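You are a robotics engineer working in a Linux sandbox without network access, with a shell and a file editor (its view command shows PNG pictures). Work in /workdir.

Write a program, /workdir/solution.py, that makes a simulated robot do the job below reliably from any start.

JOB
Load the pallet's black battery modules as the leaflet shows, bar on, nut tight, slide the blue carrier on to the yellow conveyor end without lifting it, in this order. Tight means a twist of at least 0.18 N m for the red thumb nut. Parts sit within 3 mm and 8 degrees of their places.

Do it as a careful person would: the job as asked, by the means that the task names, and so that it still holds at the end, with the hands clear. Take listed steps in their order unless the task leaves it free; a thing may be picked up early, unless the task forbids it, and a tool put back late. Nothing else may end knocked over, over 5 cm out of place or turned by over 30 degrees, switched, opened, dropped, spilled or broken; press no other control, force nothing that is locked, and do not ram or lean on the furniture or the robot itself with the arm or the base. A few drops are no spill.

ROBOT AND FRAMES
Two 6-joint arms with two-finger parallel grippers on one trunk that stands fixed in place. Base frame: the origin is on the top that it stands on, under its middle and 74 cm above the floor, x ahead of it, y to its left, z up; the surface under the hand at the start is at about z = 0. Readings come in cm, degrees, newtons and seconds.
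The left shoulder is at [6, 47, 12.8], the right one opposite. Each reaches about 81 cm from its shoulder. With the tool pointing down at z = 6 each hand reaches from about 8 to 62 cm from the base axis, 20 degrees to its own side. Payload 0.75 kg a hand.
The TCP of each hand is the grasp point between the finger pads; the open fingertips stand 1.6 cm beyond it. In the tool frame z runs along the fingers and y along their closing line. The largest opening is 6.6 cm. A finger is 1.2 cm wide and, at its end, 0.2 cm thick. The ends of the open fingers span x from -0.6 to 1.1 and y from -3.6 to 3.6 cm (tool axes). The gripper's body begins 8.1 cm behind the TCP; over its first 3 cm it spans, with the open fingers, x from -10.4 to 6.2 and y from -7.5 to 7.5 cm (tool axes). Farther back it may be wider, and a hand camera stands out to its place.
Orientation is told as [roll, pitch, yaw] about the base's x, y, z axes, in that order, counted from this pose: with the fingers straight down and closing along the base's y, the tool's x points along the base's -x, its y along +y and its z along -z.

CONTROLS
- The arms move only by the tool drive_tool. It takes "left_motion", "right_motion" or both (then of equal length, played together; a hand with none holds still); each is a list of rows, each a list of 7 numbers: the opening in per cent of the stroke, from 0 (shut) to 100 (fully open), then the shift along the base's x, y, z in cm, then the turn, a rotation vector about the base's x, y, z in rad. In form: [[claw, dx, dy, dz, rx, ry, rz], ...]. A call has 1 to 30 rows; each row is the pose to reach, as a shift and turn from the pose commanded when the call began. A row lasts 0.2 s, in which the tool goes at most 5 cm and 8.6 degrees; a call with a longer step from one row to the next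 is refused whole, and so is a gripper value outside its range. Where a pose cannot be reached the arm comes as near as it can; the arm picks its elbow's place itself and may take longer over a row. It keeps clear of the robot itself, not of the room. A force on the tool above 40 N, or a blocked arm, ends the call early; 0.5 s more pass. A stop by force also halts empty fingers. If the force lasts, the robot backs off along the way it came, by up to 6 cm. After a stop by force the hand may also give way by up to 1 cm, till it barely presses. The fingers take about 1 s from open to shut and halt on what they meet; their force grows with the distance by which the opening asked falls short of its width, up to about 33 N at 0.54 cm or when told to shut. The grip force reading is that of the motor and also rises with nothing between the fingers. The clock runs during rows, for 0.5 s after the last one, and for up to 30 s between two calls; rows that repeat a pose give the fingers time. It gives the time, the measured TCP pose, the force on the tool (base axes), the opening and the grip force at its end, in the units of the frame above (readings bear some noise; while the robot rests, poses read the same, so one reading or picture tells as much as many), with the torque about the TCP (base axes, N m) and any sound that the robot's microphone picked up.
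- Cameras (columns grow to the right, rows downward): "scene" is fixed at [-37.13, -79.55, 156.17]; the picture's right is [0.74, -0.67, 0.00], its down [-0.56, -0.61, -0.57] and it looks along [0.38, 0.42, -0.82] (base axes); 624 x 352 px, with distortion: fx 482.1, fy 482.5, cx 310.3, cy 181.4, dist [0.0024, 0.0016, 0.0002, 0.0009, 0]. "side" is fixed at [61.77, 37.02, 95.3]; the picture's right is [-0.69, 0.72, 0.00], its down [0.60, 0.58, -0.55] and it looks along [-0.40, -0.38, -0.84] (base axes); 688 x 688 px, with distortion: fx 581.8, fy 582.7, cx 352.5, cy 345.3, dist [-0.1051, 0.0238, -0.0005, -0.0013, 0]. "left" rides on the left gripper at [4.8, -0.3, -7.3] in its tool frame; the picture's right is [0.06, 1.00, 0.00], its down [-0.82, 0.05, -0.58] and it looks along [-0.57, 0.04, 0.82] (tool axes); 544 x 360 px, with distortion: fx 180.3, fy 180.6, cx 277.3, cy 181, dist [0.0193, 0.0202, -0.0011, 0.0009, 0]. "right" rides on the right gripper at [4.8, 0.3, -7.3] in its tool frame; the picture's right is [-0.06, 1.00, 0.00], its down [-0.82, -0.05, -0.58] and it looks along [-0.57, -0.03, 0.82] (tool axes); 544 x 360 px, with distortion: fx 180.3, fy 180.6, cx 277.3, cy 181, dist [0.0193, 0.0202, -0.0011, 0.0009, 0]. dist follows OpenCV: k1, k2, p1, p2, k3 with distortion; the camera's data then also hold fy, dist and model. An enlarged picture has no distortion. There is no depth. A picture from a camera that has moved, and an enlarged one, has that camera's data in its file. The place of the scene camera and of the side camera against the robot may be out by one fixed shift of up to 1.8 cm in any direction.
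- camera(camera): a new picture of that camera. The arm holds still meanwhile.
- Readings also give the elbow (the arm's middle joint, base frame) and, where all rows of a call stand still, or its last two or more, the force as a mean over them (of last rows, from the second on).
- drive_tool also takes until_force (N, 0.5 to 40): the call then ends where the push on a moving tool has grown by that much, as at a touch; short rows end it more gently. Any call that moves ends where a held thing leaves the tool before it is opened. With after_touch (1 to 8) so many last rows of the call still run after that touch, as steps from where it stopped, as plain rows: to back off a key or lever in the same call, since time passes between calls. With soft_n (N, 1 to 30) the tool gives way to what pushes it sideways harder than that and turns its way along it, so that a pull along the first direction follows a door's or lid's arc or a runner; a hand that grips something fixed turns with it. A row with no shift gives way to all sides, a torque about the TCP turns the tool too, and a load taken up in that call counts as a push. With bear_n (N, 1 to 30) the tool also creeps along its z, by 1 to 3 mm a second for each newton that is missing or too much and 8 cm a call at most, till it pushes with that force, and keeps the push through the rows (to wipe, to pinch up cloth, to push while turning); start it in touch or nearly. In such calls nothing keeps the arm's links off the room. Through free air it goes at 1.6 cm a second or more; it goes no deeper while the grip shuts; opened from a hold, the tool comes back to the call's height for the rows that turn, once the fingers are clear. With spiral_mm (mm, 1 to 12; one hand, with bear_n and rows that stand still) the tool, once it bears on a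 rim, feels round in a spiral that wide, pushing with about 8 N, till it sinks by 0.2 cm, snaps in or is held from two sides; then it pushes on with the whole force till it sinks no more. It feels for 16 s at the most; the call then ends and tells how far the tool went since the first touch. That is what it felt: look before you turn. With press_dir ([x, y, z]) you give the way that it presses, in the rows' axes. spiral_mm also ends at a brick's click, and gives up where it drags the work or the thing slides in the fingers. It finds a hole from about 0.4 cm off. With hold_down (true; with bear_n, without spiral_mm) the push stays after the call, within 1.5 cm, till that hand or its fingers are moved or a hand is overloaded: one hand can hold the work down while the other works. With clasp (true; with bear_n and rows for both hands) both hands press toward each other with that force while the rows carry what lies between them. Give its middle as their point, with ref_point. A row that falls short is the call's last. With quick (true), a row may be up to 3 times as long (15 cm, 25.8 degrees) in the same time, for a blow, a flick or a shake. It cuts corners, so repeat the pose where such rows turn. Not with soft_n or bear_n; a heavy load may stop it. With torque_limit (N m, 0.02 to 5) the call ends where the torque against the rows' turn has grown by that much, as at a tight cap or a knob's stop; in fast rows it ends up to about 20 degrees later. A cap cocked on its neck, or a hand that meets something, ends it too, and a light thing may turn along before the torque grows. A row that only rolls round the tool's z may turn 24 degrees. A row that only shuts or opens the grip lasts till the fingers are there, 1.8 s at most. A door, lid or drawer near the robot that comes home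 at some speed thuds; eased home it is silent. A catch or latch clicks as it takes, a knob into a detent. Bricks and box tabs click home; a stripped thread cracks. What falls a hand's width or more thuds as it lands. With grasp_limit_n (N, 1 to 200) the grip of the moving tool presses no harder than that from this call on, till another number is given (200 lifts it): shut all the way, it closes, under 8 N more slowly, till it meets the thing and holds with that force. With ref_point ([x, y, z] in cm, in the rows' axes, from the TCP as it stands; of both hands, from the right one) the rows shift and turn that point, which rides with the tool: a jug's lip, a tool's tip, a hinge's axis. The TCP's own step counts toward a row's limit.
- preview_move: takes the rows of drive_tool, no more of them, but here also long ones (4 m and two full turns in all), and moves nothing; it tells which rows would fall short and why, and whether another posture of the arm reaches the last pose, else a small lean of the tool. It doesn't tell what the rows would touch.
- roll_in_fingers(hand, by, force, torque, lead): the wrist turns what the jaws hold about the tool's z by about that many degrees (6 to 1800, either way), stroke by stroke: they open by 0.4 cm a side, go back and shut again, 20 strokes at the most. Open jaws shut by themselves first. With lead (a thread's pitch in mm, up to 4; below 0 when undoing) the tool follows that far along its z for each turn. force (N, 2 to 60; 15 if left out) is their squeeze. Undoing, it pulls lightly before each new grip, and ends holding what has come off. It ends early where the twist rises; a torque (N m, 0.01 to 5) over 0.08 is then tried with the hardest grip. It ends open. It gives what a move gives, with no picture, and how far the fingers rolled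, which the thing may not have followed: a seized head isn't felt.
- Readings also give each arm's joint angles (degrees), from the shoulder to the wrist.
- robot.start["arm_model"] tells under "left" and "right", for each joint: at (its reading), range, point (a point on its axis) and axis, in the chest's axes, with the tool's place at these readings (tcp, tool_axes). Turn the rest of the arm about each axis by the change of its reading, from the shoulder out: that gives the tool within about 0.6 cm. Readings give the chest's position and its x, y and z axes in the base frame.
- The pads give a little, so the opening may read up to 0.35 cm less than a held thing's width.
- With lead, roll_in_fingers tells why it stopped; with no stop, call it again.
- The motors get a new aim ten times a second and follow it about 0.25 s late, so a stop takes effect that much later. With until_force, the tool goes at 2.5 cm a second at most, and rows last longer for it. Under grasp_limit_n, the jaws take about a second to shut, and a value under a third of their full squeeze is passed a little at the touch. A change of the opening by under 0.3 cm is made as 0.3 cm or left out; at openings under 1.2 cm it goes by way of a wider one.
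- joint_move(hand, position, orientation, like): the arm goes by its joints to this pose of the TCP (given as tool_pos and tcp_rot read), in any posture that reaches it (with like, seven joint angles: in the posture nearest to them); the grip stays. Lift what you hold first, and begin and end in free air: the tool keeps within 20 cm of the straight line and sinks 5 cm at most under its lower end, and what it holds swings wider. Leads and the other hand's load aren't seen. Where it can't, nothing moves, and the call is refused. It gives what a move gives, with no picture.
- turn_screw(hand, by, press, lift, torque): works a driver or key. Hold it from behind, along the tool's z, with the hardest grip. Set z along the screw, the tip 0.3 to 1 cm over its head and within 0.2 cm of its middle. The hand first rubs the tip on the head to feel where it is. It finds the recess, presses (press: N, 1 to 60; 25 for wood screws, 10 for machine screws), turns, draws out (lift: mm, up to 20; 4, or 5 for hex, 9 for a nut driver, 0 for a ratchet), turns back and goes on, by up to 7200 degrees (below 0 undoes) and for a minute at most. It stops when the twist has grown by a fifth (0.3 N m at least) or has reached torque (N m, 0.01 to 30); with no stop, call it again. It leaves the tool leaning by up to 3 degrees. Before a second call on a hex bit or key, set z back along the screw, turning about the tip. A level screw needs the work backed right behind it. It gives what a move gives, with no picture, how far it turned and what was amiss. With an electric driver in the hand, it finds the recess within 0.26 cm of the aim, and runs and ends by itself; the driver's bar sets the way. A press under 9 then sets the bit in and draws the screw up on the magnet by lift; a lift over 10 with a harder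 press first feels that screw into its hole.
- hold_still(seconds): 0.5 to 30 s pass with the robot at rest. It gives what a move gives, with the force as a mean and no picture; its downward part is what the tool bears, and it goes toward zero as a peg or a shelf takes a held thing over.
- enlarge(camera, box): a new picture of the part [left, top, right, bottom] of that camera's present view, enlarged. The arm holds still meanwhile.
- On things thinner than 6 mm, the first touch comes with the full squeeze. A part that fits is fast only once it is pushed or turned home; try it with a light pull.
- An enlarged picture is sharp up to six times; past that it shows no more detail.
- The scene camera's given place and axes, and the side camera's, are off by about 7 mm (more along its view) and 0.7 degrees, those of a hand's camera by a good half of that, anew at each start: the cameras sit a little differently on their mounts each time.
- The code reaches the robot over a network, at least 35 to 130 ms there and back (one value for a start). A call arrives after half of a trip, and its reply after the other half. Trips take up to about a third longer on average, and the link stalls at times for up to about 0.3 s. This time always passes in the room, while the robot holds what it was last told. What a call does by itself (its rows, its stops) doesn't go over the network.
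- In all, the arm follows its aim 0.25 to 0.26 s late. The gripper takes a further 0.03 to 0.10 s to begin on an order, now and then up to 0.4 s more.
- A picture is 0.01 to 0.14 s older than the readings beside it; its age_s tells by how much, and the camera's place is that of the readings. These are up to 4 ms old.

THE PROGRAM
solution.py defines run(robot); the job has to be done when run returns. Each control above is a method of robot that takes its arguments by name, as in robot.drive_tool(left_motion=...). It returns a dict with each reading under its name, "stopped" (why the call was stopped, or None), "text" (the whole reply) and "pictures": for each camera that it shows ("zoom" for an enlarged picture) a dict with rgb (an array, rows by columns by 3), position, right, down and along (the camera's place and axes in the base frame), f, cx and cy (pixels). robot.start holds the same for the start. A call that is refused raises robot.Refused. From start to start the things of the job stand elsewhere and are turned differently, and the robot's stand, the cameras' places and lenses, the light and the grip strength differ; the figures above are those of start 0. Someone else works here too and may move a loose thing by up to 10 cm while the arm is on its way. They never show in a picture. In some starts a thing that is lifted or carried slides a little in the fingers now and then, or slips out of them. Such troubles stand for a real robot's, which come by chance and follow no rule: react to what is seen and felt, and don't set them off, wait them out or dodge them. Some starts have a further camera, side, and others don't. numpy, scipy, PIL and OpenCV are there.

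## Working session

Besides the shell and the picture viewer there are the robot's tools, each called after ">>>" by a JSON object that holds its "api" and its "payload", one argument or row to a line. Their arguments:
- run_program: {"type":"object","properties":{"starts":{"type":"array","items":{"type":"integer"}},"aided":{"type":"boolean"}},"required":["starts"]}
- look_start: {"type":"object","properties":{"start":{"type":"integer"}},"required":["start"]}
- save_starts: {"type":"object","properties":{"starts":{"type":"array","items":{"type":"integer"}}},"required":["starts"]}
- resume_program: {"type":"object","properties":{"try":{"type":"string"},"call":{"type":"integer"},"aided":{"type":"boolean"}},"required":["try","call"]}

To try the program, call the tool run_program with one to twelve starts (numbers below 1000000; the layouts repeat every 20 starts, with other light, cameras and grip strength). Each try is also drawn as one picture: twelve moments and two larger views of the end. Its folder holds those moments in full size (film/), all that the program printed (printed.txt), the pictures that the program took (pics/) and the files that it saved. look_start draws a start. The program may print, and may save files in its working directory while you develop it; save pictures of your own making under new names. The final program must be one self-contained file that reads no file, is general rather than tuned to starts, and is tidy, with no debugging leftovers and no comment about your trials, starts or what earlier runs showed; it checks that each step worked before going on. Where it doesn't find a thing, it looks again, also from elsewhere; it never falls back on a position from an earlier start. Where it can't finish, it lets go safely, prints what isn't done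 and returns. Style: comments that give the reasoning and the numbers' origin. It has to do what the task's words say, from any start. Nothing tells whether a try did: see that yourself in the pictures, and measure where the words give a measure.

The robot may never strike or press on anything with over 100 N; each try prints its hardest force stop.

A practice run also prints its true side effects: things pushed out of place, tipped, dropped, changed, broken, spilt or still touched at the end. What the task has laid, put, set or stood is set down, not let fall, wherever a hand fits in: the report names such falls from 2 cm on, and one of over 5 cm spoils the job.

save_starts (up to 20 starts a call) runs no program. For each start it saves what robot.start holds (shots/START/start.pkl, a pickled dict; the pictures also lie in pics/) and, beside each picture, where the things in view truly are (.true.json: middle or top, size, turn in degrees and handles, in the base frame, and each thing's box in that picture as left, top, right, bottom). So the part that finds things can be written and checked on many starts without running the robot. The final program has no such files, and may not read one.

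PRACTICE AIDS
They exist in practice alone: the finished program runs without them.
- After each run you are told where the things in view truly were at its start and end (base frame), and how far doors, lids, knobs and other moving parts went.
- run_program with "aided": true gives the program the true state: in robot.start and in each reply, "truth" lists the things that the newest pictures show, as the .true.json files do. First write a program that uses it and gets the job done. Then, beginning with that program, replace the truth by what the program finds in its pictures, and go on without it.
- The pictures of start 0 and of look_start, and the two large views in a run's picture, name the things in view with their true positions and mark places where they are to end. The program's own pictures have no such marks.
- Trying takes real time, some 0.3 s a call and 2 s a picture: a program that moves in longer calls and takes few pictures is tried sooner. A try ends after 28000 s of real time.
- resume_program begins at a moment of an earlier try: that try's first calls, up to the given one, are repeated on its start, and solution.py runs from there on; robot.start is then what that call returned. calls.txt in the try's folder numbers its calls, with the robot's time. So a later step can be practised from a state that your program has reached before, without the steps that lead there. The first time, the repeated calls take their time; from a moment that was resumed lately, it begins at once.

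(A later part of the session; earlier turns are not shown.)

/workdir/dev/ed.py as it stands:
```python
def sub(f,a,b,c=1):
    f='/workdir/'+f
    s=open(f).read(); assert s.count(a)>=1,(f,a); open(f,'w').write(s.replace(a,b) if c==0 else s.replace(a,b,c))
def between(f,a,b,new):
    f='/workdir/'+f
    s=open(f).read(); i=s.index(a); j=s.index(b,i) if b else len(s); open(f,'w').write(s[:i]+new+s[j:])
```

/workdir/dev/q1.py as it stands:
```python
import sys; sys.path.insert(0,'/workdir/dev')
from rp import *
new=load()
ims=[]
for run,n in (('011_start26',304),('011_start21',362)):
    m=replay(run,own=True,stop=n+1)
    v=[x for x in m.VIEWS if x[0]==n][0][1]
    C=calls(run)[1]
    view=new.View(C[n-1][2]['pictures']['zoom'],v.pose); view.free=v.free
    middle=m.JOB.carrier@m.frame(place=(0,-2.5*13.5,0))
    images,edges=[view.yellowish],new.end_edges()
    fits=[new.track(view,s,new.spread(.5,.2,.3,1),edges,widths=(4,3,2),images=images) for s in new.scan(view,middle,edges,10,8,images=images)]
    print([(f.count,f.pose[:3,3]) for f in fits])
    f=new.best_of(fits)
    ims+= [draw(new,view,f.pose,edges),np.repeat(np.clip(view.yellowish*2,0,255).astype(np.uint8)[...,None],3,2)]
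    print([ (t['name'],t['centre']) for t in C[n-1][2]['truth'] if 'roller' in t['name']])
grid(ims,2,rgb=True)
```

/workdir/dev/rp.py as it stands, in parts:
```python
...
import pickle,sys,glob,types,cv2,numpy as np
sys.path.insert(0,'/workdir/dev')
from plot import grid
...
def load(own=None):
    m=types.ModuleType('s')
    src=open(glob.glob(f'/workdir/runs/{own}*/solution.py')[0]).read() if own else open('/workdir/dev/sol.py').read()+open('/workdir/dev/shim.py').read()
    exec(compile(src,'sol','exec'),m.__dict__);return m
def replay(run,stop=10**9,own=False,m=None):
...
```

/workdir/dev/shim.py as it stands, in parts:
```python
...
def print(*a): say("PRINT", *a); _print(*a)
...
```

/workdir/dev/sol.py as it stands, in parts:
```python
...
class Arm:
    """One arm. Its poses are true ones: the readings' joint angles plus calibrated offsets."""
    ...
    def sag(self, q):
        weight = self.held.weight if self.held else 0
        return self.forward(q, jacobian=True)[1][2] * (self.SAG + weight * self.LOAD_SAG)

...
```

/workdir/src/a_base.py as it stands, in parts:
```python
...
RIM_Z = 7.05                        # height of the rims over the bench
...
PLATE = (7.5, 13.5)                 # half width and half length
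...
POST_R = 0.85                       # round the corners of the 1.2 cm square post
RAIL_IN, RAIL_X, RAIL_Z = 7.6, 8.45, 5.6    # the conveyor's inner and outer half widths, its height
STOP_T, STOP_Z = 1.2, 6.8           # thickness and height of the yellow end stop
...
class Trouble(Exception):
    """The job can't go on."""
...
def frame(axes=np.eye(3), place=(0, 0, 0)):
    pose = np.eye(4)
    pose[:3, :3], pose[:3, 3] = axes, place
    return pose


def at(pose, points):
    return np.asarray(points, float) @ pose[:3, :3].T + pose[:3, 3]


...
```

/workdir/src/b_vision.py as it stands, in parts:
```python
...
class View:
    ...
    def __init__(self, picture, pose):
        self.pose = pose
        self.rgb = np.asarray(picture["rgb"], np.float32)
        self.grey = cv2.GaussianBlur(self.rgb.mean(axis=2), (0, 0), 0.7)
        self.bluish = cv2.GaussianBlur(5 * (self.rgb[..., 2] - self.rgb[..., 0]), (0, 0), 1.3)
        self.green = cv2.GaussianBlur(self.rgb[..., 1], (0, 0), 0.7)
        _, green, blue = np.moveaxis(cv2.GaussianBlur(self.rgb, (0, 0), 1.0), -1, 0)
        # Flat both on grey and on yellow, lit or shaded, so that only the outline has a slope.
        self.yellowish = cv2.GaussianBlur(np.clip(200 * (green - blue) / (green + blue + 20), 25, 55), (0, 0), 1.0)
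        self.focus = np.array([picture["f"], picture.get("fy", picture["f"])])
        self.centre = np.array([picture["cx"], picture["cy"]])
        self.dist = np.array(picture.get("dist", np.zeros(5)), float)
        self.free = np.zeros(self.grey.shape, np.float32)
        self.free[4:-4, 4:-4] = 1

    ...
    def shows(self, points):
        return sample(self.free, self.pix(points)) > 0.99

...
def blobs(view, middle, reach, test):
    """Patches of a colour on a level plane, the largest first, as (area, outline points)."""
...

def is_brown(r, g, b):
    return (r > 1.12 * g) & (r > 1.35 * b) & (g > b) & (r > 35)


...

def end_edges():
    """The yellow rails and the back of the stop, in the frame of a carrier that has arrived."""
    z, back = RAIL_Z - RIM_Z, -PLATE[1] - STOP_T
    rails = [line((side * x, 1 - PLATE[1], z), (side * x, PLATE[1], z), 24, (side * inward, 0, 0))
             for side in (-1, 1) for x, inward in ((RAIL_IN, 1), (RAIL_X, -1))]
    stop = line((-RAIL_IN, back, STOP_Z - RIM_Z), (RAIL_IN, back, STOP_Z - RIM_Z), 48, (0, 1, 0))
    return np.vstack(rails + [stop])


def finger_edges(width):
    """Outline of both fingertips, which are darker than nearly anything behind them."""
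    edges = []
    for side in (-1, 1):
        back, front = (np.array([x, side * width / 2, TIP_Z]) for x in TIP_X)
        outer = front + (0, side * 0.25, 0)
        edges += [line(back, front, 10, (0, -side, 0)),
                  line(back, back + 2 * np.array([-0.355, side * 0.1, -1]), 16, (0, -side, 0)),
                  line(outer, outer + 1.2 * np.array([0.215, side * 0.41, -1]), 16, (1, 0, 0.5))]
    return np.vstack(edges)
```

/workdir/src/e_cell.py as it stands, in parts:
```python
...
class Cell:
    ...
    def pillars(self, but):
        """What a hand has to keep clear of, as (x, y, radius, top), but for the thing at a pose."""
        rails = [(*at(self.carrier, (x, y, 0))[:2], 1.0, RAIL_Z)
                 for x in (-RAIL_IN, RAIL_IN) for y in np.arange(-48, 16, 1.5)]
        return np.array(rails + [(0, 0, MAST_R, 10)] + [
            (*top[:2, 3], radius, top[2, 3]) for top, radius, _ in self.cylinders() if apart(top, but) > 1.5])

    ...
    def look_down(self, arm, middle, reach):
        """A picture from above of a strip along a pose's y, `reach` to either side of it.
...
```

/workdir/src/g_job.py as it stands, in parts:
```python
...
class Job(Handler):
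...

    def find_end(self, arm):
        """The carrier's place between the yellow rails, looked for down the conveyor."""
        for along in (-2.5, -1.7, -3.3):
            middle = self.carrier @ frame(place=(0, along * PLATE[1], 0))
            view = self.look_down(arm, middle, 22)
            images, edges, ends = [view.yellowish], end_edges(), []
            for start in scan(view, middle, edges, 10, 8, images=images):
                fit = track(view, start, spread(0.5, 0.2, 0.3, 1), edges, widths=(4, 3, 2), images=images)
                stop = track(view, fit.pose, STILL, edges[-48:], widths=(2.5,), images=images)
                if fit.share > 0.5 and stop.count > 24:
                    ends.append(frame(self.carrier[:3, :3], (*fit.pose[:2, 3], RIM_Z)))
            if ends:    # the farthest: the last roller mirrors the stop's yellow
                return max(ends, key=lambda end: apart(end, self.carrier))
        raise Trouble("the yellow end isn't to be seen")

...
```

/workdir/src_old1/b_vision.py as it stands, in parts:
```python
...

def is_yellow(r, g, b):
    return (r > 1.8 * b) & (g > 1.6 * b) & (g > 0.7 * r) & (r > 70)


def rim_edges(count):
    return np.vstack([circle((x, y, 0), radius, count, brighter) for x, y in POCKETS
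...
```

```bash
cd /workdir && sed -i 's/view.yellowish\*2/view.yellowish*4/; s/f=new.best_of(fits)/f=fits[0]; print([x.share for x in fits])/' dev/q1.py && python3 dev/q1.py | grep -v roller
```

```text
Calibrated on 10 pictures, with a misfit of 0.9 sigma.
The nut is down on the bar, and tight with 0.29 N m.
[(93, array([ 32.32, -28.9 ,   7.06])), (71, array([ 32.31, -24.8 ,   7.07])), (43, array([ 32.32, -28.25,   7.08]))]
[np.float64(0.6739130434782609), np.float64(0.5107913669064749), np.float64(0.30935251798561153)]
Calibrated on 10 pictures, with a misfit of 0.8 sigma.
The nut is down on the bar, and tight with 0.27 N m.
[(33, array([ 33.12, -49.38,   7.12])), (32, array([ 33.11, -48.13,   7.11])), (32, array([ 33.1 , -47.  ,   7.11]))]
[np.float64(0.2796610169491525), np.float64(0.27350427350427353), np.float64(0.27350427350427353)]
```

View /workdir/v/a.png

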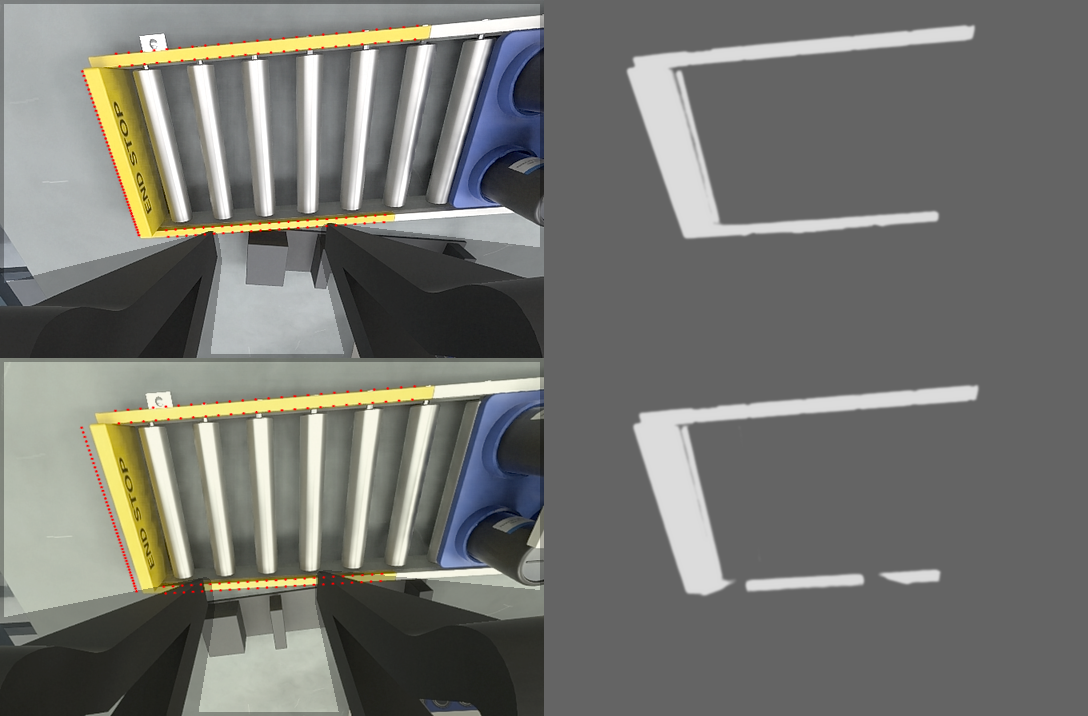

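```bash
cd /workdir && python3 - <<'E'
import sys; sys.path.insert(0,'dev')
from ed import *
between('src/b_vision.py','        _, green, blue = np.moveaxis(cv2.G','        self.focus','')
between('src/b_vision.py','def end_edges','def finger_edges','')
sub('src/b_vision.py','def is_brown','''def is_yellow(r, g, b):
    return (r > 1.35 * b) & (g > 1.35 * b) & (g > 0.75 * r) & (g > 60)


def is_brown''')
sub('src/a_base.py',"RAIL_IN, RAIL_X, RAIL_Z = 7.6, 8.45, 5.6    # the conveyor's inner and outer half widths, its height","RAIL_X, RAIL_Z = 8.0, 5.6           # the middle of the conveyor's rails, and their height")
sub('src/e_cell.py','(-RAIL_IN, RAIL_IN)','(-RAIL_X, RAIL_X)')
between('src/g_job.py','    def find_end','        raise Trouble("the yellow end','''    def find_end(self, arm):
        """The carrier's place at the yellow stop, looked for down the conveyor."""
        for along in (-2.5, -1.7, -3.3):
            middle = self.carrier @ frame(place=(0, along * PLATE[1], STOP_Z - RIM_Z))
            view = self.look_down(arm, middle, 22)
            for _, outline in blobs(view, middle[:3, 3], 28, is_yellow)[:3]:
                x, y = ((outline - middle[:2, 3]) @ middle[:2, :2]).T
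                # Only the stop lies between the rails. Its back is the edge that nothing mirrors.
                across = y[abs(x) < 5]
                back = across[across < across.min(initial=99) + 0.6]
                if len(back) > 25 and view.shows(at(middle, [(0, back.min() - 1, 0)])).all():
                    return middle @ frame(place=(0, back.mean() + STOP_T + PLATE[1], RIM_Z - STOP_Z))
''')
E
./build.sh dev/shim.py dev/state.py
```

```text
(no output)
```

>>> {"api": "resume_program", "payload": {
  "try": "011_start21",
  "call": 262,
  "aided": true
}}

```text
start 21: the program ran to its end; ended at 582 s after 122 calls; force stops 0; side effects: none; picture: runs/012_start21/film.png
truly, at the start (base frame, cm): compact battery module middle [34.0, 31.6, 8.3], turned -104.0 degrees; compact battery module middle [34.4, 24.8, 8.3], turned -56.0 degrees; compact battery module middle [34.4, 18.1, 8.3], turned -123.0 degrees; compact battery module middle [34.7, 11.2, 8.3], turned -91.0 degrees; compact battery module middle [25.0, 31.1, 8.3], turned -73.0 degrees; compact battery module middle [25.2, 24.3, 8.3], turned -83.0 degrees; compact battery module middle [25.7, 17.6, 8.3], turned -105.0 degrees; compact battery module middle [26.1, 10.7, 8.3], turned -115.0 degrees; hold-down bar middle [46.5, -39.4, 5.5], turned -85.0 degrees; red thumb nut middle [47.9, -55.9, 5.7], turned -85.0 degrees; blue carrier middle [32.5, -15.2, 10.4], turned -90.0 degrees; shallow cardboard tray middle [30.0, 21.2, 5.0], turned -87.0 degrees; quarter pallet middle [30.0, 21.2, 1.8], turned -87.0 degrees; conveyor roller middle [32.5, -29.3, 3.0], turned to 0.0 degrees (shut 0.0, open 360.0); conveyor roller middle [32.5, -34.3, 3.0], turned to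 0.0 degrees (shut 0.0, open 360.0); loading leaflet middle [63.4, -15.2, 13.3], turned -89.0 degrees
truly, at the end (base frame, cm): compact battery module middle [28.3, -38.7, 9.7], turned -91.0 degrees; compact battery module middle [28.3, -52.0, 9.7], turned -90.0 degrees; compact battery module middle [36.4, -45.3, 9.7], turned -90.0 degrees; compact battery module middle [36.4, -58.6, 9.7], turned -92.0 degrees; compact battery module middle [28.3, -45.3, 9.7], turned -90.0 degrees; compact battery module middle [28.3, -58.6, 9.7], turned -89.0 degrees; compact battery module middle [36.4, -38.7, 9.7], turned -88.0 degrees; compact battery module middle [36.3, -51.9, 9.7], turned -90.0 degrees; hold-down bar middle [32.3, -48.7, 14.5], turned -90.0 degrees; red thumb nut middle [32.3, -48.6, 15.7], turned -124.0 degrees; blue carrier middle [32.3, -48.6, 10.4], turned -90.0 degrees; conveyor roller middle [32.5, -39.4, 3.0], turned to 1024.7 degrees (shut 0.0, open 360.0); conveyor roller middle [32.5, -44.4, 3.0], turned to 793.2 degrees (shut 0.0, open 360.0); conveyor roller middle [32.5, -34.3, 3.0], turned to 1204.4 degrees (shut 0.0, open 360.0); conveyor roller middle [32.5, -49.5, 3.0], turned to 561.6 degrees (shut 0.0, open 360.0); conveyor roller middle [32.5, -29.3, 3.0], turned to 1200.9 degrees (shut 0.0, open 360.0)
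truly, parts that move: conveyor roller turns from 0 (shut) to 360 (open) degrees: 0 at the start, 0 to 1200.9 on the way, 1200.9 at the end; conveyor roller turns from 0 (shut) to 360 (open) degrees: 0 at the start, 0 to 1204.4 on the way, 1204.4 at the end; conveyor roller turns from 0 (shut) to 360 (open) degrees: 0 at the start, 0 to 1024.7 on the way, 1024.7 at the end; conveyor roller turns from 0 (shut) to 360 (open) degrees: 0 at the start, 0 to 793.2 on the way, 793.2 at the end; conveyor roller turns from 0 (shut) to 360 (open) degrees: 0 at the start, 0 to 561.6 on the way, 561.6 at the end; conveyor roller turns from 0 (shut) to 360 (open) degrees: 0 at the start, 0 to 329.9 on the way, 329.9 at the end; conveyor roller turns from 0 (shut) to 360 (open) degrees: 0 at the start, 0 to 100.3 on the way, 100.2 at the end
The nut is down on the bar, and tight with 0.30 N m.
The carrier stands on the yellow end, against the stop.
```

```bash
cd /workdir && cut -c1-190 runs/012_start21/log.txt | grep -vE "grip r 3.9|roll -300" | tail -75
```

```text
[ 39] see_nut 64/0.89 64/0.89 16/0.22 [ 32.51 -15.55  17.09] h0.2 t0.0| err [0.21 0.15 0.19] trueyaw 127 tilt 0
[ 40] move r t=455 to [ 32.51 -15.55  17.69] h-158.0 t0.0 err [ 0.29  0.52 -0.66] 0.9deg F[0.7 1.1 1.4] w3.85
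[ 41] move r t=456 to [ 32.51 -15.55  17.69] h-158.0 t0.0 err [ 0.17  0.21 -1.03] 1.3deg F[3.9 5.2 3. ] w3.86
[ 42] move r t=457 to [ 32.51 -15.55  17.69] h-158.0 t0.0 err [-0.   -0.07 -0.3 ] 0.7deg F[3.2 4.  1.6] w3.85
[ 43] grip r 2.1 -> 2.83 f21.4
[ 44] roll 300 t=462 wrist 150 F[ 2.3 -0.2 -7.6] T0.0 w2.83
[ 46] move r t=464 to [ 32.27 -16.05  18.42] h-98.2 t0.6 err [0.17 0.23 0.35] 0.4deg F[-0.5 -1.8 -2. ] w3.83
[ 48] see_nut 71/0.99 70/0.97 16/0.22 [ 32.53 -15.99  16.96] h0.2 t0.0| err [0.23 0.11 0.16] trueyaw 186 tilt 0
[ 49] move r t=469 to [ 32.53 -15.99  17.56] h-158.8 t0.0 err [ 0.31  0.38 -0.69] 1.0deg F[0.7 0.7 2.2] w3.83
[ 50] move r t=470 to [ 32.53 -15.99  17.56] h-158.8 t0.0 err [ 0.22  0.2  -0.92] 1.1deg F[4.  4.  2.1] w3.83
[ 51] move r t=471 to [ 32.53 -15.99  17.56] h-158.8 t0.0 err [-0.1  -0.02 -0.2 ] 0.5deg F[4.3 3.9 1.2] w3.83
[ 52] grip r 2.1 -> 2.83 f17.4
[ 53] roll 299 t=477 wrist 150 F[ 2.9 -1.3 -4.7] T-0.02 w2.85
[ 55] move r t=479 to [ 32.18 -16.37  18.39] h-98.1 t0.6 err [0.17 0.21 0.28] 0.4deg F[-1.6 -1.4 -2.4] w3.83
[ 57] see_nut 72/1.00 72/1.00 19/0.26 [ 32.55 -16.37  16.88] h0.2 t0.0| err [0.25 0.13 0.18] trueyaw 247 tilt 0
[ 58] move r t=484 to [ 32.55 -16.37  17.48] h-158.8 t0.0 err [ 0.29  0.5  -0.7 ] 1.0deg F[1.1 0.8 1.6] w3.83
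[ 59] move r t=485 to [ 32.55 -16.37  17.48] h-158.8 t0.0 err [ 0.24  0.14 -0.85] 1.1deg F[5.4 6.1 4.3] w3.86
[ 60] move r t=486 to [ 32.55 -16.37  17.48] h-158.8 t0.0 err [-0.03 -0.11 -0.52] 0.8deg F[3.4 3.7 0.5] w3.83
[ 61] move r t=487 to [ 32.55 -16.37  17.48] h-158.8 t0.0 err [-0.11 -0.18 -0.14] 0.4deg F[-1.1  0.4 -2.2] w3.83
[ 62] grip r 2.1 -> 2.83 f21.9
[ 63] roll 300 t=492 wrist 150 F[ 0.4 -1.  -9.2] T0.01 w2.83
[ 65] move r t=494 to [ 32.45 -16.43  18.67] h-98.5 t1.2 err [-0.02 -0.06 -0.2 ] 0.4deg F[-0.3 -0.2 -2.7] w3.83
[ 67] see_nut 72/1.00 72/1.00 19/0.26 [ 32.55 -16.5   16.77] h0.2 t0.0| err [0.25 0.1  0.17] trueyaw -53 tilt 0
[ 68] move r t=499 to [ 32.55 -16.5   17.37] h-159.1 t0.0 err [ 0.18  0.19 -0.73] 1.0deg F[-1.   0.  11.8] w3.82
[ 69] move r t=500 to [ 32.55 -16.5   17.37] h-159.1 t0.0 err [ 0.17  0.16 -0.75] 0.7deg F[3.4 5.5 4.2] w3.85
[ 70] move r t=501 to [ 32.55 -16.5   17.37] h-159.1 t0.0 err [-0.03 -0.13 -0.5 ] 0.6deg F[3.8 3.  1. ] w3.83
[ 71] move r t=502 to [ 32.55 -16.5   17.37] h-159.1 t0.0 err [-0.12 -0.15 -0.28] 0.7deg F[-0.8 -0.3 -2.1] w3.83
[ 72] grip r 2.1 -> 2.83 f17.8
[ 73] roll 299 t=507 wrist 150 F[ 1.3 -0.8 -8.4] T0.0 w2.83
[ 75] move r t=510 to [ 32.5  -16.58  18.33] h-98.6 t0.9 err [-0.15 -0.06 -0.2 ] 0.1deg F[ 0.   0.7 -3.2] w3.83
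[ 77] see_nut 72/1.00 72/1.00 17/0.24 [ 32.53 -16.48  16.67] h0.2 t0.0| err [0.23 0.12 0.17] trueyaw 7 tilt 0
[ 78] move r t=514 to [ 32.53 -16.48  17.27] h-159.2 t0.0 err [ 0.12  0.16 -0.64] 0.5deg F[-1.6 -2.3  6.6] w3.82
[ 79] move r t=515 to [ 32.53 -16.48  17.27] h-159.2 t0.0 err [ 0.06  0.17 -0.57] 0.6deg F[-0.7 -1.4 -3.4] w3.83
[ 80] move r t=516 to [ 32.53 -16.48  17.27] h-159.2 t0.0 err [ 0.04  0.11 -0.36] 0.4deg F[3.4 4.5 0.1] w3.83
[ 81] grip r 2.1 -> 2.82 f22.1
[ 82] roll 300 t=521 wrist 150 F[ 2.3  1.7 -6.3] T0.01 w2.82
[ 84] move r t=524 to [ 32.48 -16.77  17.92] h-99.0 t0.5 err [0.23 0.27 0.2 ] 0.5deg F[ 0.2  0.3 -2.6] w3.82
[ 86] see_nut 72/1.00 72/1.00 15/0.21 [ 32.55 -16.76  16.57] h0.2 t0.0| err [0.25 0.14 0.17] trueyaw 66 tilt 0
[ 87] move r t=528 to [ 32.55 -16.76  17.17] h-159.5 t0.0 err [ 0.32  0.51 -0.53] 0.8deg F[-0.3  0.3  5.2] w3.82
[ 88] move r t=529 to [ 32.55 -16.76  17.17] h-159.5 t0.0 err [ 0.15  0.19 -0.55] 0.6deg F[4.8 5.3 4.3] w3.85
[ 89] move r t=530 to [ 32.55 -16.76  17.17] h-159.5 t0.0 err [-0.04  0.07 -0.54] 0.7deg F[3.8 4.6 1.1] w3.82
[ 90] move r t=531 to [ 32.55 -16.76  17.17] h-159.5 t0.0 err [-0.12 -0.01 -0.03] 0.3deg F[ 0.2 -0.3 -3.3] w3.82
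[ 91] grip r 2.1 -> 2.83 f17.9
[ 92] STOPPED drive_tool stopped in row 6 (right hand): the torque grew by the amount asked; the commanded pose is now the measured one
[ 92] roll 300 t=535 wrist -77 F[-0.1 -0.9 -0.8] T-0.12 w2.83
[ 93] roll 5 t=536 wrist -72 F[0.9 1.  0.5] T0.18 w2.83
[ 94] roll 5 t=537 wrist -67 F[ 1.1  1.4 -1.1] T0.18 w2.83
[ 95] roll 5 t=538 wrist -62 F[1.8 0.8 0.6] T0.22 w2.83
[ 96] roll 5 t=539 wrist -57 F[0.9 1.4 0.1] T0.24 w2.83
[ 97] roll 5 t=540 wrist -52 F[ 1.6 -0.1  0.3] T0.28 w2.83
[ 98] roll 5 t=541 wrist -47 F[0.4 0.5 0.4] T0.35 w2.83
[100] see_nut 72/1.00 72/1.00 12/0.17 [ 32.6  -16.89  16.46] h0.3 t0.0| err [0.3  0.21 0.06] trueyaw -34 tilt 0
[100] PRINT The nut is down on the bar, and tight with 0.30 N m.
[101] move r t=544 to [ 32.45 -16.73  21.22] h98.1 t0.7 err [ 0.2  -0.02 -0.2 ] 0.6deg F[ 0.7 -0.1 -2.4] w3.83
[102] roll 46 t=545 wrist 0 F[-0.5 -0.5 -2.8] T-0.01 w3.83
[103] move r t=547 to [ 32.7  -16.79  21.28] h51.6 t0.5 err [-0.02  0.03  0.04] 0.2deg F[ 0.9  0.8 -1.2] w6.6
[104] renew_command r unsure False slack [-0.12 -0.99  0.34  0.12 -0.2  -0.11]
[105] move r t=550 to [ 31.75 -49.12  30.  ] h0.4 t0.0 err [ 0.01 -0.06 -0.29] 0.7deg F[-3.7  0.4 -4. ] w6.6
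[106] find_end  [ 32.88 -48.67   7.05] h0.4 t0.0
[107] move r t=553 to [ 33.4  -15.36  30.  ] h0.4 t0.0 err [ 0.13  0.02 -0.35] 0.7deg F[-4.4 -5.7 -4.2] w6.6
[108] follow_nut 72/1.00 72/1.00 37/0.51 31/0.43 [ 32.67 -16.99   7.05] h0.4 t0.0| err [ 0.37  0.11 -0.05] trueyaw 0 tilt 0
[109] move r t=557 to [ 32.72 -23.59  17.73] h90.4 t0.0 err [-0.1   0.03 -0.33] 0.6deg F[0.3 0.4 2.5] w6.6
[110] move r t=558 to [ 32.72 -23.59  15.73] h90.4 t0.0 err [ 0.07 -0.14  0.03] 0.2deg F[0.5 0.6 2.7] w6.6
[111] move r t=559 to [ 32.72 -23.59  15.73] h90.4 t0.0 err [ 0.01  0.07 -0.13] 0.2deg F[1.3 0.2 1.7] w6.6
[112] grip r 4.1 -> 4.95 f18.6
[114] move r t=569 to [ 32.89 -54.22  15.39] h90.2 t0.2 err [0.06 0.14 0.14] 0.4deg F[-7.4  3.4  6.7] w4.95
[115] move r t=571 to [ 32.9  -56.02  15.39] h90.2 t0.2 err [0.1  0.99 0.1 ] 1.4deg F[-9.4 14.   7.7] w4.95
[116] grip r 6.6 -> 6.42 f0.1
[117] move r t=574 to [ 33.15 -55.24  18.29] h90.7 t1.1 err [-0.16 -0.1  -0.04] 0.1deg F[ 0.6  0.4 -3. ] w6.55
[118] move r t=578 to [ 33.74 -48.28  30.  ] h0.4 t0.0 err [ 0.1  -0.03 -0.28] 0.8deg F[-2.9 -0.3 -3. ] w6.55
[119] follow_nut 72/1.00 72/1.00 24/0.33 [ 32.96 -48.44   7.05] h0.4 t0.0| err [ 0.66  0.16 -0.05] trueyaw 0 tilt 0
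[119] PRINT The carrier stands on the yellow end, against the stop.
[120] grip l 6.4 -> 6.37 f0.1
[121] grip r 6.6 -> 6.55 f0.0
[122] move r t=582 to [ 24.99 -41.    27.  ] h-0.0 t0.0 err [-0.17 -0.19  0.07] 0.5deg F[3.1 0.3 2.6] w6.55
```

View /workdir/runs/012_start21/film.png

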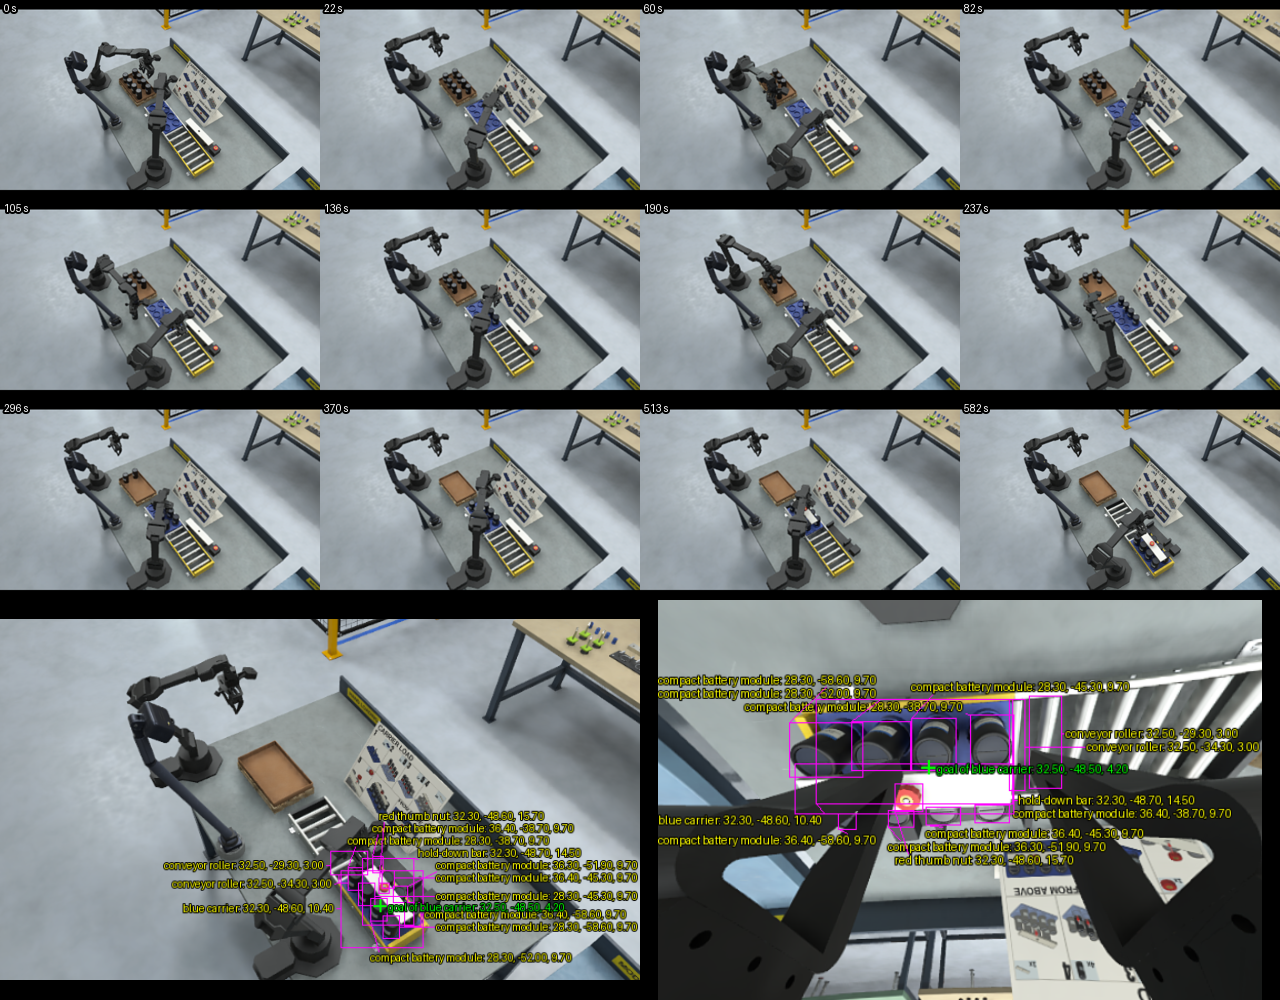

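```bash
cd /workdir && cat > dev/q2.py <<'E'
import sys; sys.path.insert(0,'/workdir/dev')
from rp import *
np.set_printoptions(precision=2,suppress=True,linewidth=200,sign=' ',floatmode='fixed')
run,a,b=sys.argv[1],int(sys.argv[2]),int(sys.argv[3])
m=load(run)
S=m.Arm.send
def send(s,steps,command,**k):
    q0=s.q.copy(); c0=s.command.copy()
    r=S(s,steps,command,**k)
    n=len(m.CALLS)
    if a<=n<=b: print(n,s.side[0],'dc',np.degrees(s.command-c0)[:5],'dq',np.degrees(s.q-q0)[:5],'c-q-sag',np.degrees(s.command-s.q-s.sag(s.q))[:5],'slack',np.degrees(s.slack)[:3])
    return r
m.Arm.send=send
m.print=lambda *a:None
replay(run,m=m,stop=b+1)
E
python3 dev/q2.py 012_start21 30 72
```

```text
31 r dc [-0.30  4.48  1.68  0.45 -2.42] dq [-0.18  4.22  0.88  0.71 -2.45] c-q-sag [-0.22  0.60  2.21  0.43 -3.02] slack [-0.12  1.00  0.45]
32 r dc [ 0.24 -1.99  0.79 -0.50  0.35] dq [ 0.00 -0.02  0.59 -0.27  0.16] c-q-sag [ 0.02 -1.38  2.41  0.19 -2.83] slack [ 0.12 -1.00  0.45]
33 r dc [ 0.08 -1.71  0.20 -0.24 -0.35] dq [ 0.14 -1.42  0.16 -0.45 -0.10] c-q-sag [-0.04 -1.68  2.46  0.40 -3.09] slack [ 0.12 -1.00  0.45]
34 r dc [ 0.00  0.00  0.00  0.00  0.00] dq [ 0.03 -0.01  0.01 -0.08  0.04] c-q-sag [-0.08 -1.67  2.45  0.48 -3.13] slack [ 0.05 -1.00  0.45]
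35 r dc [ 0.00  0.00  0.00  0.00  0.00] dq [ 0.16 -1.35  1.91 -0.81 -2.09] c-q-sag [-0.23 -0.32  0.54  1.30 -1.04] slack [ 0.05 -1.00  0.45]
36 r dc [ 0.00  0.00  0.00  0.00  0.00] dq [ 0.06 -0.01 -0.39  0.12  0.81] c-q-sag [-0.29 -0.32  0.93  1.18 -1.85] slack [ 0.05 -1.00  0.45]
37 r dc [ 0.00 -0.20 -2.54  0.03  2.25] dq [ 0.21 -0.02 -2.45  0.03  2.03] c-q-sag [-0.50 -0.49  0.83  1.19 -1.63] slack [ 0.05 -1.00 -0.45]
38 r dc [ 0.00  0.00  0.00  0.00  0.00] dq [-0.49 -0.24 -0.80  0.75  1.16] c-q-sag [-0.01 -0.26  1.64  0.44 -2.79] slack [-0.12 -1.00  0.36]
40 r dc [-0.35  3.43  1.97  0.41 -2.55] dq [-0.15  3.19  0.70  0.28 -2.22] c-q-sag [-0.34  0.39  2.45  0.75 -3.19] slack [-0.12  1.00  0.45]
41 r dc [-0.20 -1.99  1.17  0.11 -0.11] dq [-0.18 -0.14  0.93  0.08 -0.26] c-q-sag [-0.37 -1.46  2.69  0.78 -3.04] slack [-0.12 -1.00  0.45]
42 r dc [-0.02 -1.60  0.23  0.03  0.40] dq [-0.18 -1.23  0.29  0.23  0.34] c-q-sag [-0.21 -1.83  2.63  0.57 -2.98] slack [-0.12 -1.00  0.45]
43 r dc [ 0.00  0.00  0.00  0.00  0.00] dq [-0.06 -0.07  0.10  0.14  0.00] c-q-sag [-0.15 -1.76  2.53  0.43 -2.98] slack [ 0.04 -1.00  0.39]
44 r dc [ 0.00  0.00  0.00  0.00  0.00] dq [-0.04 -1.54  2.21 -1.12 -2.09] c-q-sag [-0.11 -0.23  0.32  1.54 -0.89] slack [ 0.04 -1.00  0.39]
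45 r dc [ 0.00  0.00  0.00  0.00  0.00] dq [ 0.28  0.04 -0.22  0.35  0.60] c-q-sag [-0.38 -0.28  0.54  1.19 -1.49] slack [ 0.04 -1.00  0.39]
46 r dc [ 0.00 -0.23 -2.46  0.02  2.03] dq [ 0.04  0.01 -2.61 -0.03  2.24] c-q-sag [-0.43 -0.51  0.70  1.24 -1.71] slack [ 0.04 -1.00 -0.45]
47 r dc [ 0.00  0.00  0.00  0.00  0.00] dq [-0.33 -0.34 -0.99  0.79  1.06] c-q-sag [-0.10 -0.17  1.69  0.45 -2.77] slack [-0.01 -1.00  0.45]
49 r dc [-0.31  3.30  1.98 -0.29 -2.43] dq [-0.26  2.92  1.07 -0.05 -2.38] c-q-sag [-0.19  0.57  2.08  0.34 -2.77] slack [-0.12  1.00  0.45]
50 r dc [ 0.24 -1.99  0.90 -0.17 -0.04] dq [ 0.04 -0.06  0.52 -0.22 -0.09] c-q-sag [ 0.02 -1.36  2.46  0.39 -2.72] slack [ 0.12 -1.00  0.45]
51 r dc [ 0.03 -1.55  0.38  0.24  0.40] dq [ 0.16 -1.35  0.48 -0.04  0.20] c-q-sag [-0.12 -1.57  2.36  0.67 -2.52] slack [ 0.12 -1.00  0.45]
52 r dc [ 0.00  0.00  0.00  0.00  0.00] dq [ 0.02 -0.02 -0.01  0.02  0.25] c-q-sag [-0.13 -1.56  2.37  0.66 -2.77] slack [-0.01 -1.00  0.35]
53 r dc [ 0.00  0.00  0.00  0.00  0.00] dq [-0.26 -1.32  1.91 -0.98 -1.74] c-q-sag [ 0.13 -0.24  0.46  1.64 -1.03] slack [-0.01 -1.00  0.35]
54 r dc [ 0.00  0.00  0.00  0.00  0.00] dq [ 0.38  0.00 -0.14  0.59  0.35] c-q-sag [-0.25 -0.25  0.60  1.05 -1.38] slack [-0.01 -1.00  0.35]
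55 r dc [ 0.00 -0.24 -2.41  0.00  1.99] dq [ 0.03 -0.02 -2.44 -0.03  2.10] c-q-sag [-0.27 -0.46  0.63  1.08 -1.49] slack [-0.01 -1.00 -0.45]
56 r dc [ 0.00  0.00  0.00  0.00  0.00] dq [-0.24 -0.39 -0.88  0.63  1.15] c-q-sag [-0.03 -0.08  1.51  0.44 -2.64] slack [-0.04 -1.00  0.39]
58 r dc [-0.55  3.33  1.99  0.01 -2.78] dq [-0.32  3.18  0.74 -0.00 -2.43] c-q-sag [-0.32  0.41  2.36  0.59 -3.01] slack [-0.12  1.00  0.45]
59 r dc [-0.15 -1.99  1.19  0.01 -0.21] dq [-0.33 -0.43  0.90  0.10 -0.29] c-q-sag [-0.15 -1.15  2.65  0.50 -2.93] slack [-0.12 -1.00  0.45]
60 r dc [ 0.24 -1.41  0.29 -0.24  0.40] dq [ 0.12 -0.95  0.67 -0.13  0.02] c-q-sag [-0.03 -1.61  2.27  0.39 -2.55] slack [ 0.12 -1.00  0.45]
61 r dc [ 0.05 -0.46 -0.90  0.24  0.07] dq [ 0.01 -0.54  0.02  0.01  0.17] c-q-sag [ 0.01 -1.53  1.36  0.62 -2.65] slack [ 0.12 -1.00 -0.45]
62 r dc [ 0.00  0.00  0.00  0.00  0.00] dq [-0.01  0.07 -0.20 -0.05  0.04] c-q-sag [ 0.02 -1.60  1.56  0.67 -2.69] slack [ 0.12 -0.92 -0.45]
63 r dc [ 0.00  0.00  0.00  0.00  0.00] dq [ 0.17 -0.93  1.28 -0.64 -1.52] c-q-sag [-0.14 -0.67  0.28  1.31 -1.17] slack [ 0.12 -0.92 -0.45]
64 r dc [ 0.00  0.00  0.00  0.00  0.00] dq [ 0.18 -0.03 -0.52  0.24  0.34] c-q-sag [-0.32 -0.64  0.80  1.07 -1.50] slack [ 0.12 -0.92 -0.45]
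65 r dc [ 0.00 -0.31 -1.62  0.00  1.95] dq [-0.05 -0.06 -1.46  0.02  1.88] c-q-sag [-0.27 -0.89  0.64  1.05 -1.43] slack [ 0.12 -1.00 -0.45]
66 r dc [ 0.00  0.00  0.00  0.00  0.00] dq [-0.28 -0.57 -1.01  0.65  1.29] c-q-sag [ 0.01 -0.32  1.65  0.39 -2.72] slack [ 0.12 -1.00 -0.45]
68 r dc [-0.40  3.77  2.44 -0.25 -2.74] dq [-0.10  3.11  1.12 -0.19 -2.33] c-q-sag [-0.36  0.68  2.56  0.51 -3.11] slack [-0.12  1.00  0.45]
69 r dc [-0.06 -1.99  0.42  0.24 -0.04] dq [-0.12 -0.21  0.32  0.21 -0.35] c-q-sag [-0.30 -1.11  2.66  0.55 -2.80] slack [-0.12 -1.00  0.45]
70 r dc [ 0.24 -1.12  0.10 -0.24  0.40] dq [-0.02 -0.79  0.62 -0.05  0.08] c-q-sag [-0.04 -1.45  2.14  0.35 -2.49] slack [ 0.12 -1.00  0.45]
71 r dc [ 0.08 -0.34 -0.90  0.04  0.22] dq [ 0.07 -0.21 -0.14  0.02  0.34] c-q-sag [-0.02 -1.58  1.38  0.37 -2.61] slack [ 0.12 -1.00 -0.45]
72 r dc [ 0.00  0.00  0.00  0.00  0.00] dq [ 0.12 -0.05 -0.01 -0.05 -0.02] c-q-sag [-0.14 -1.53  1.39  0.42 -2.58] slack [ 0.12 -1.00 -0.45]
```

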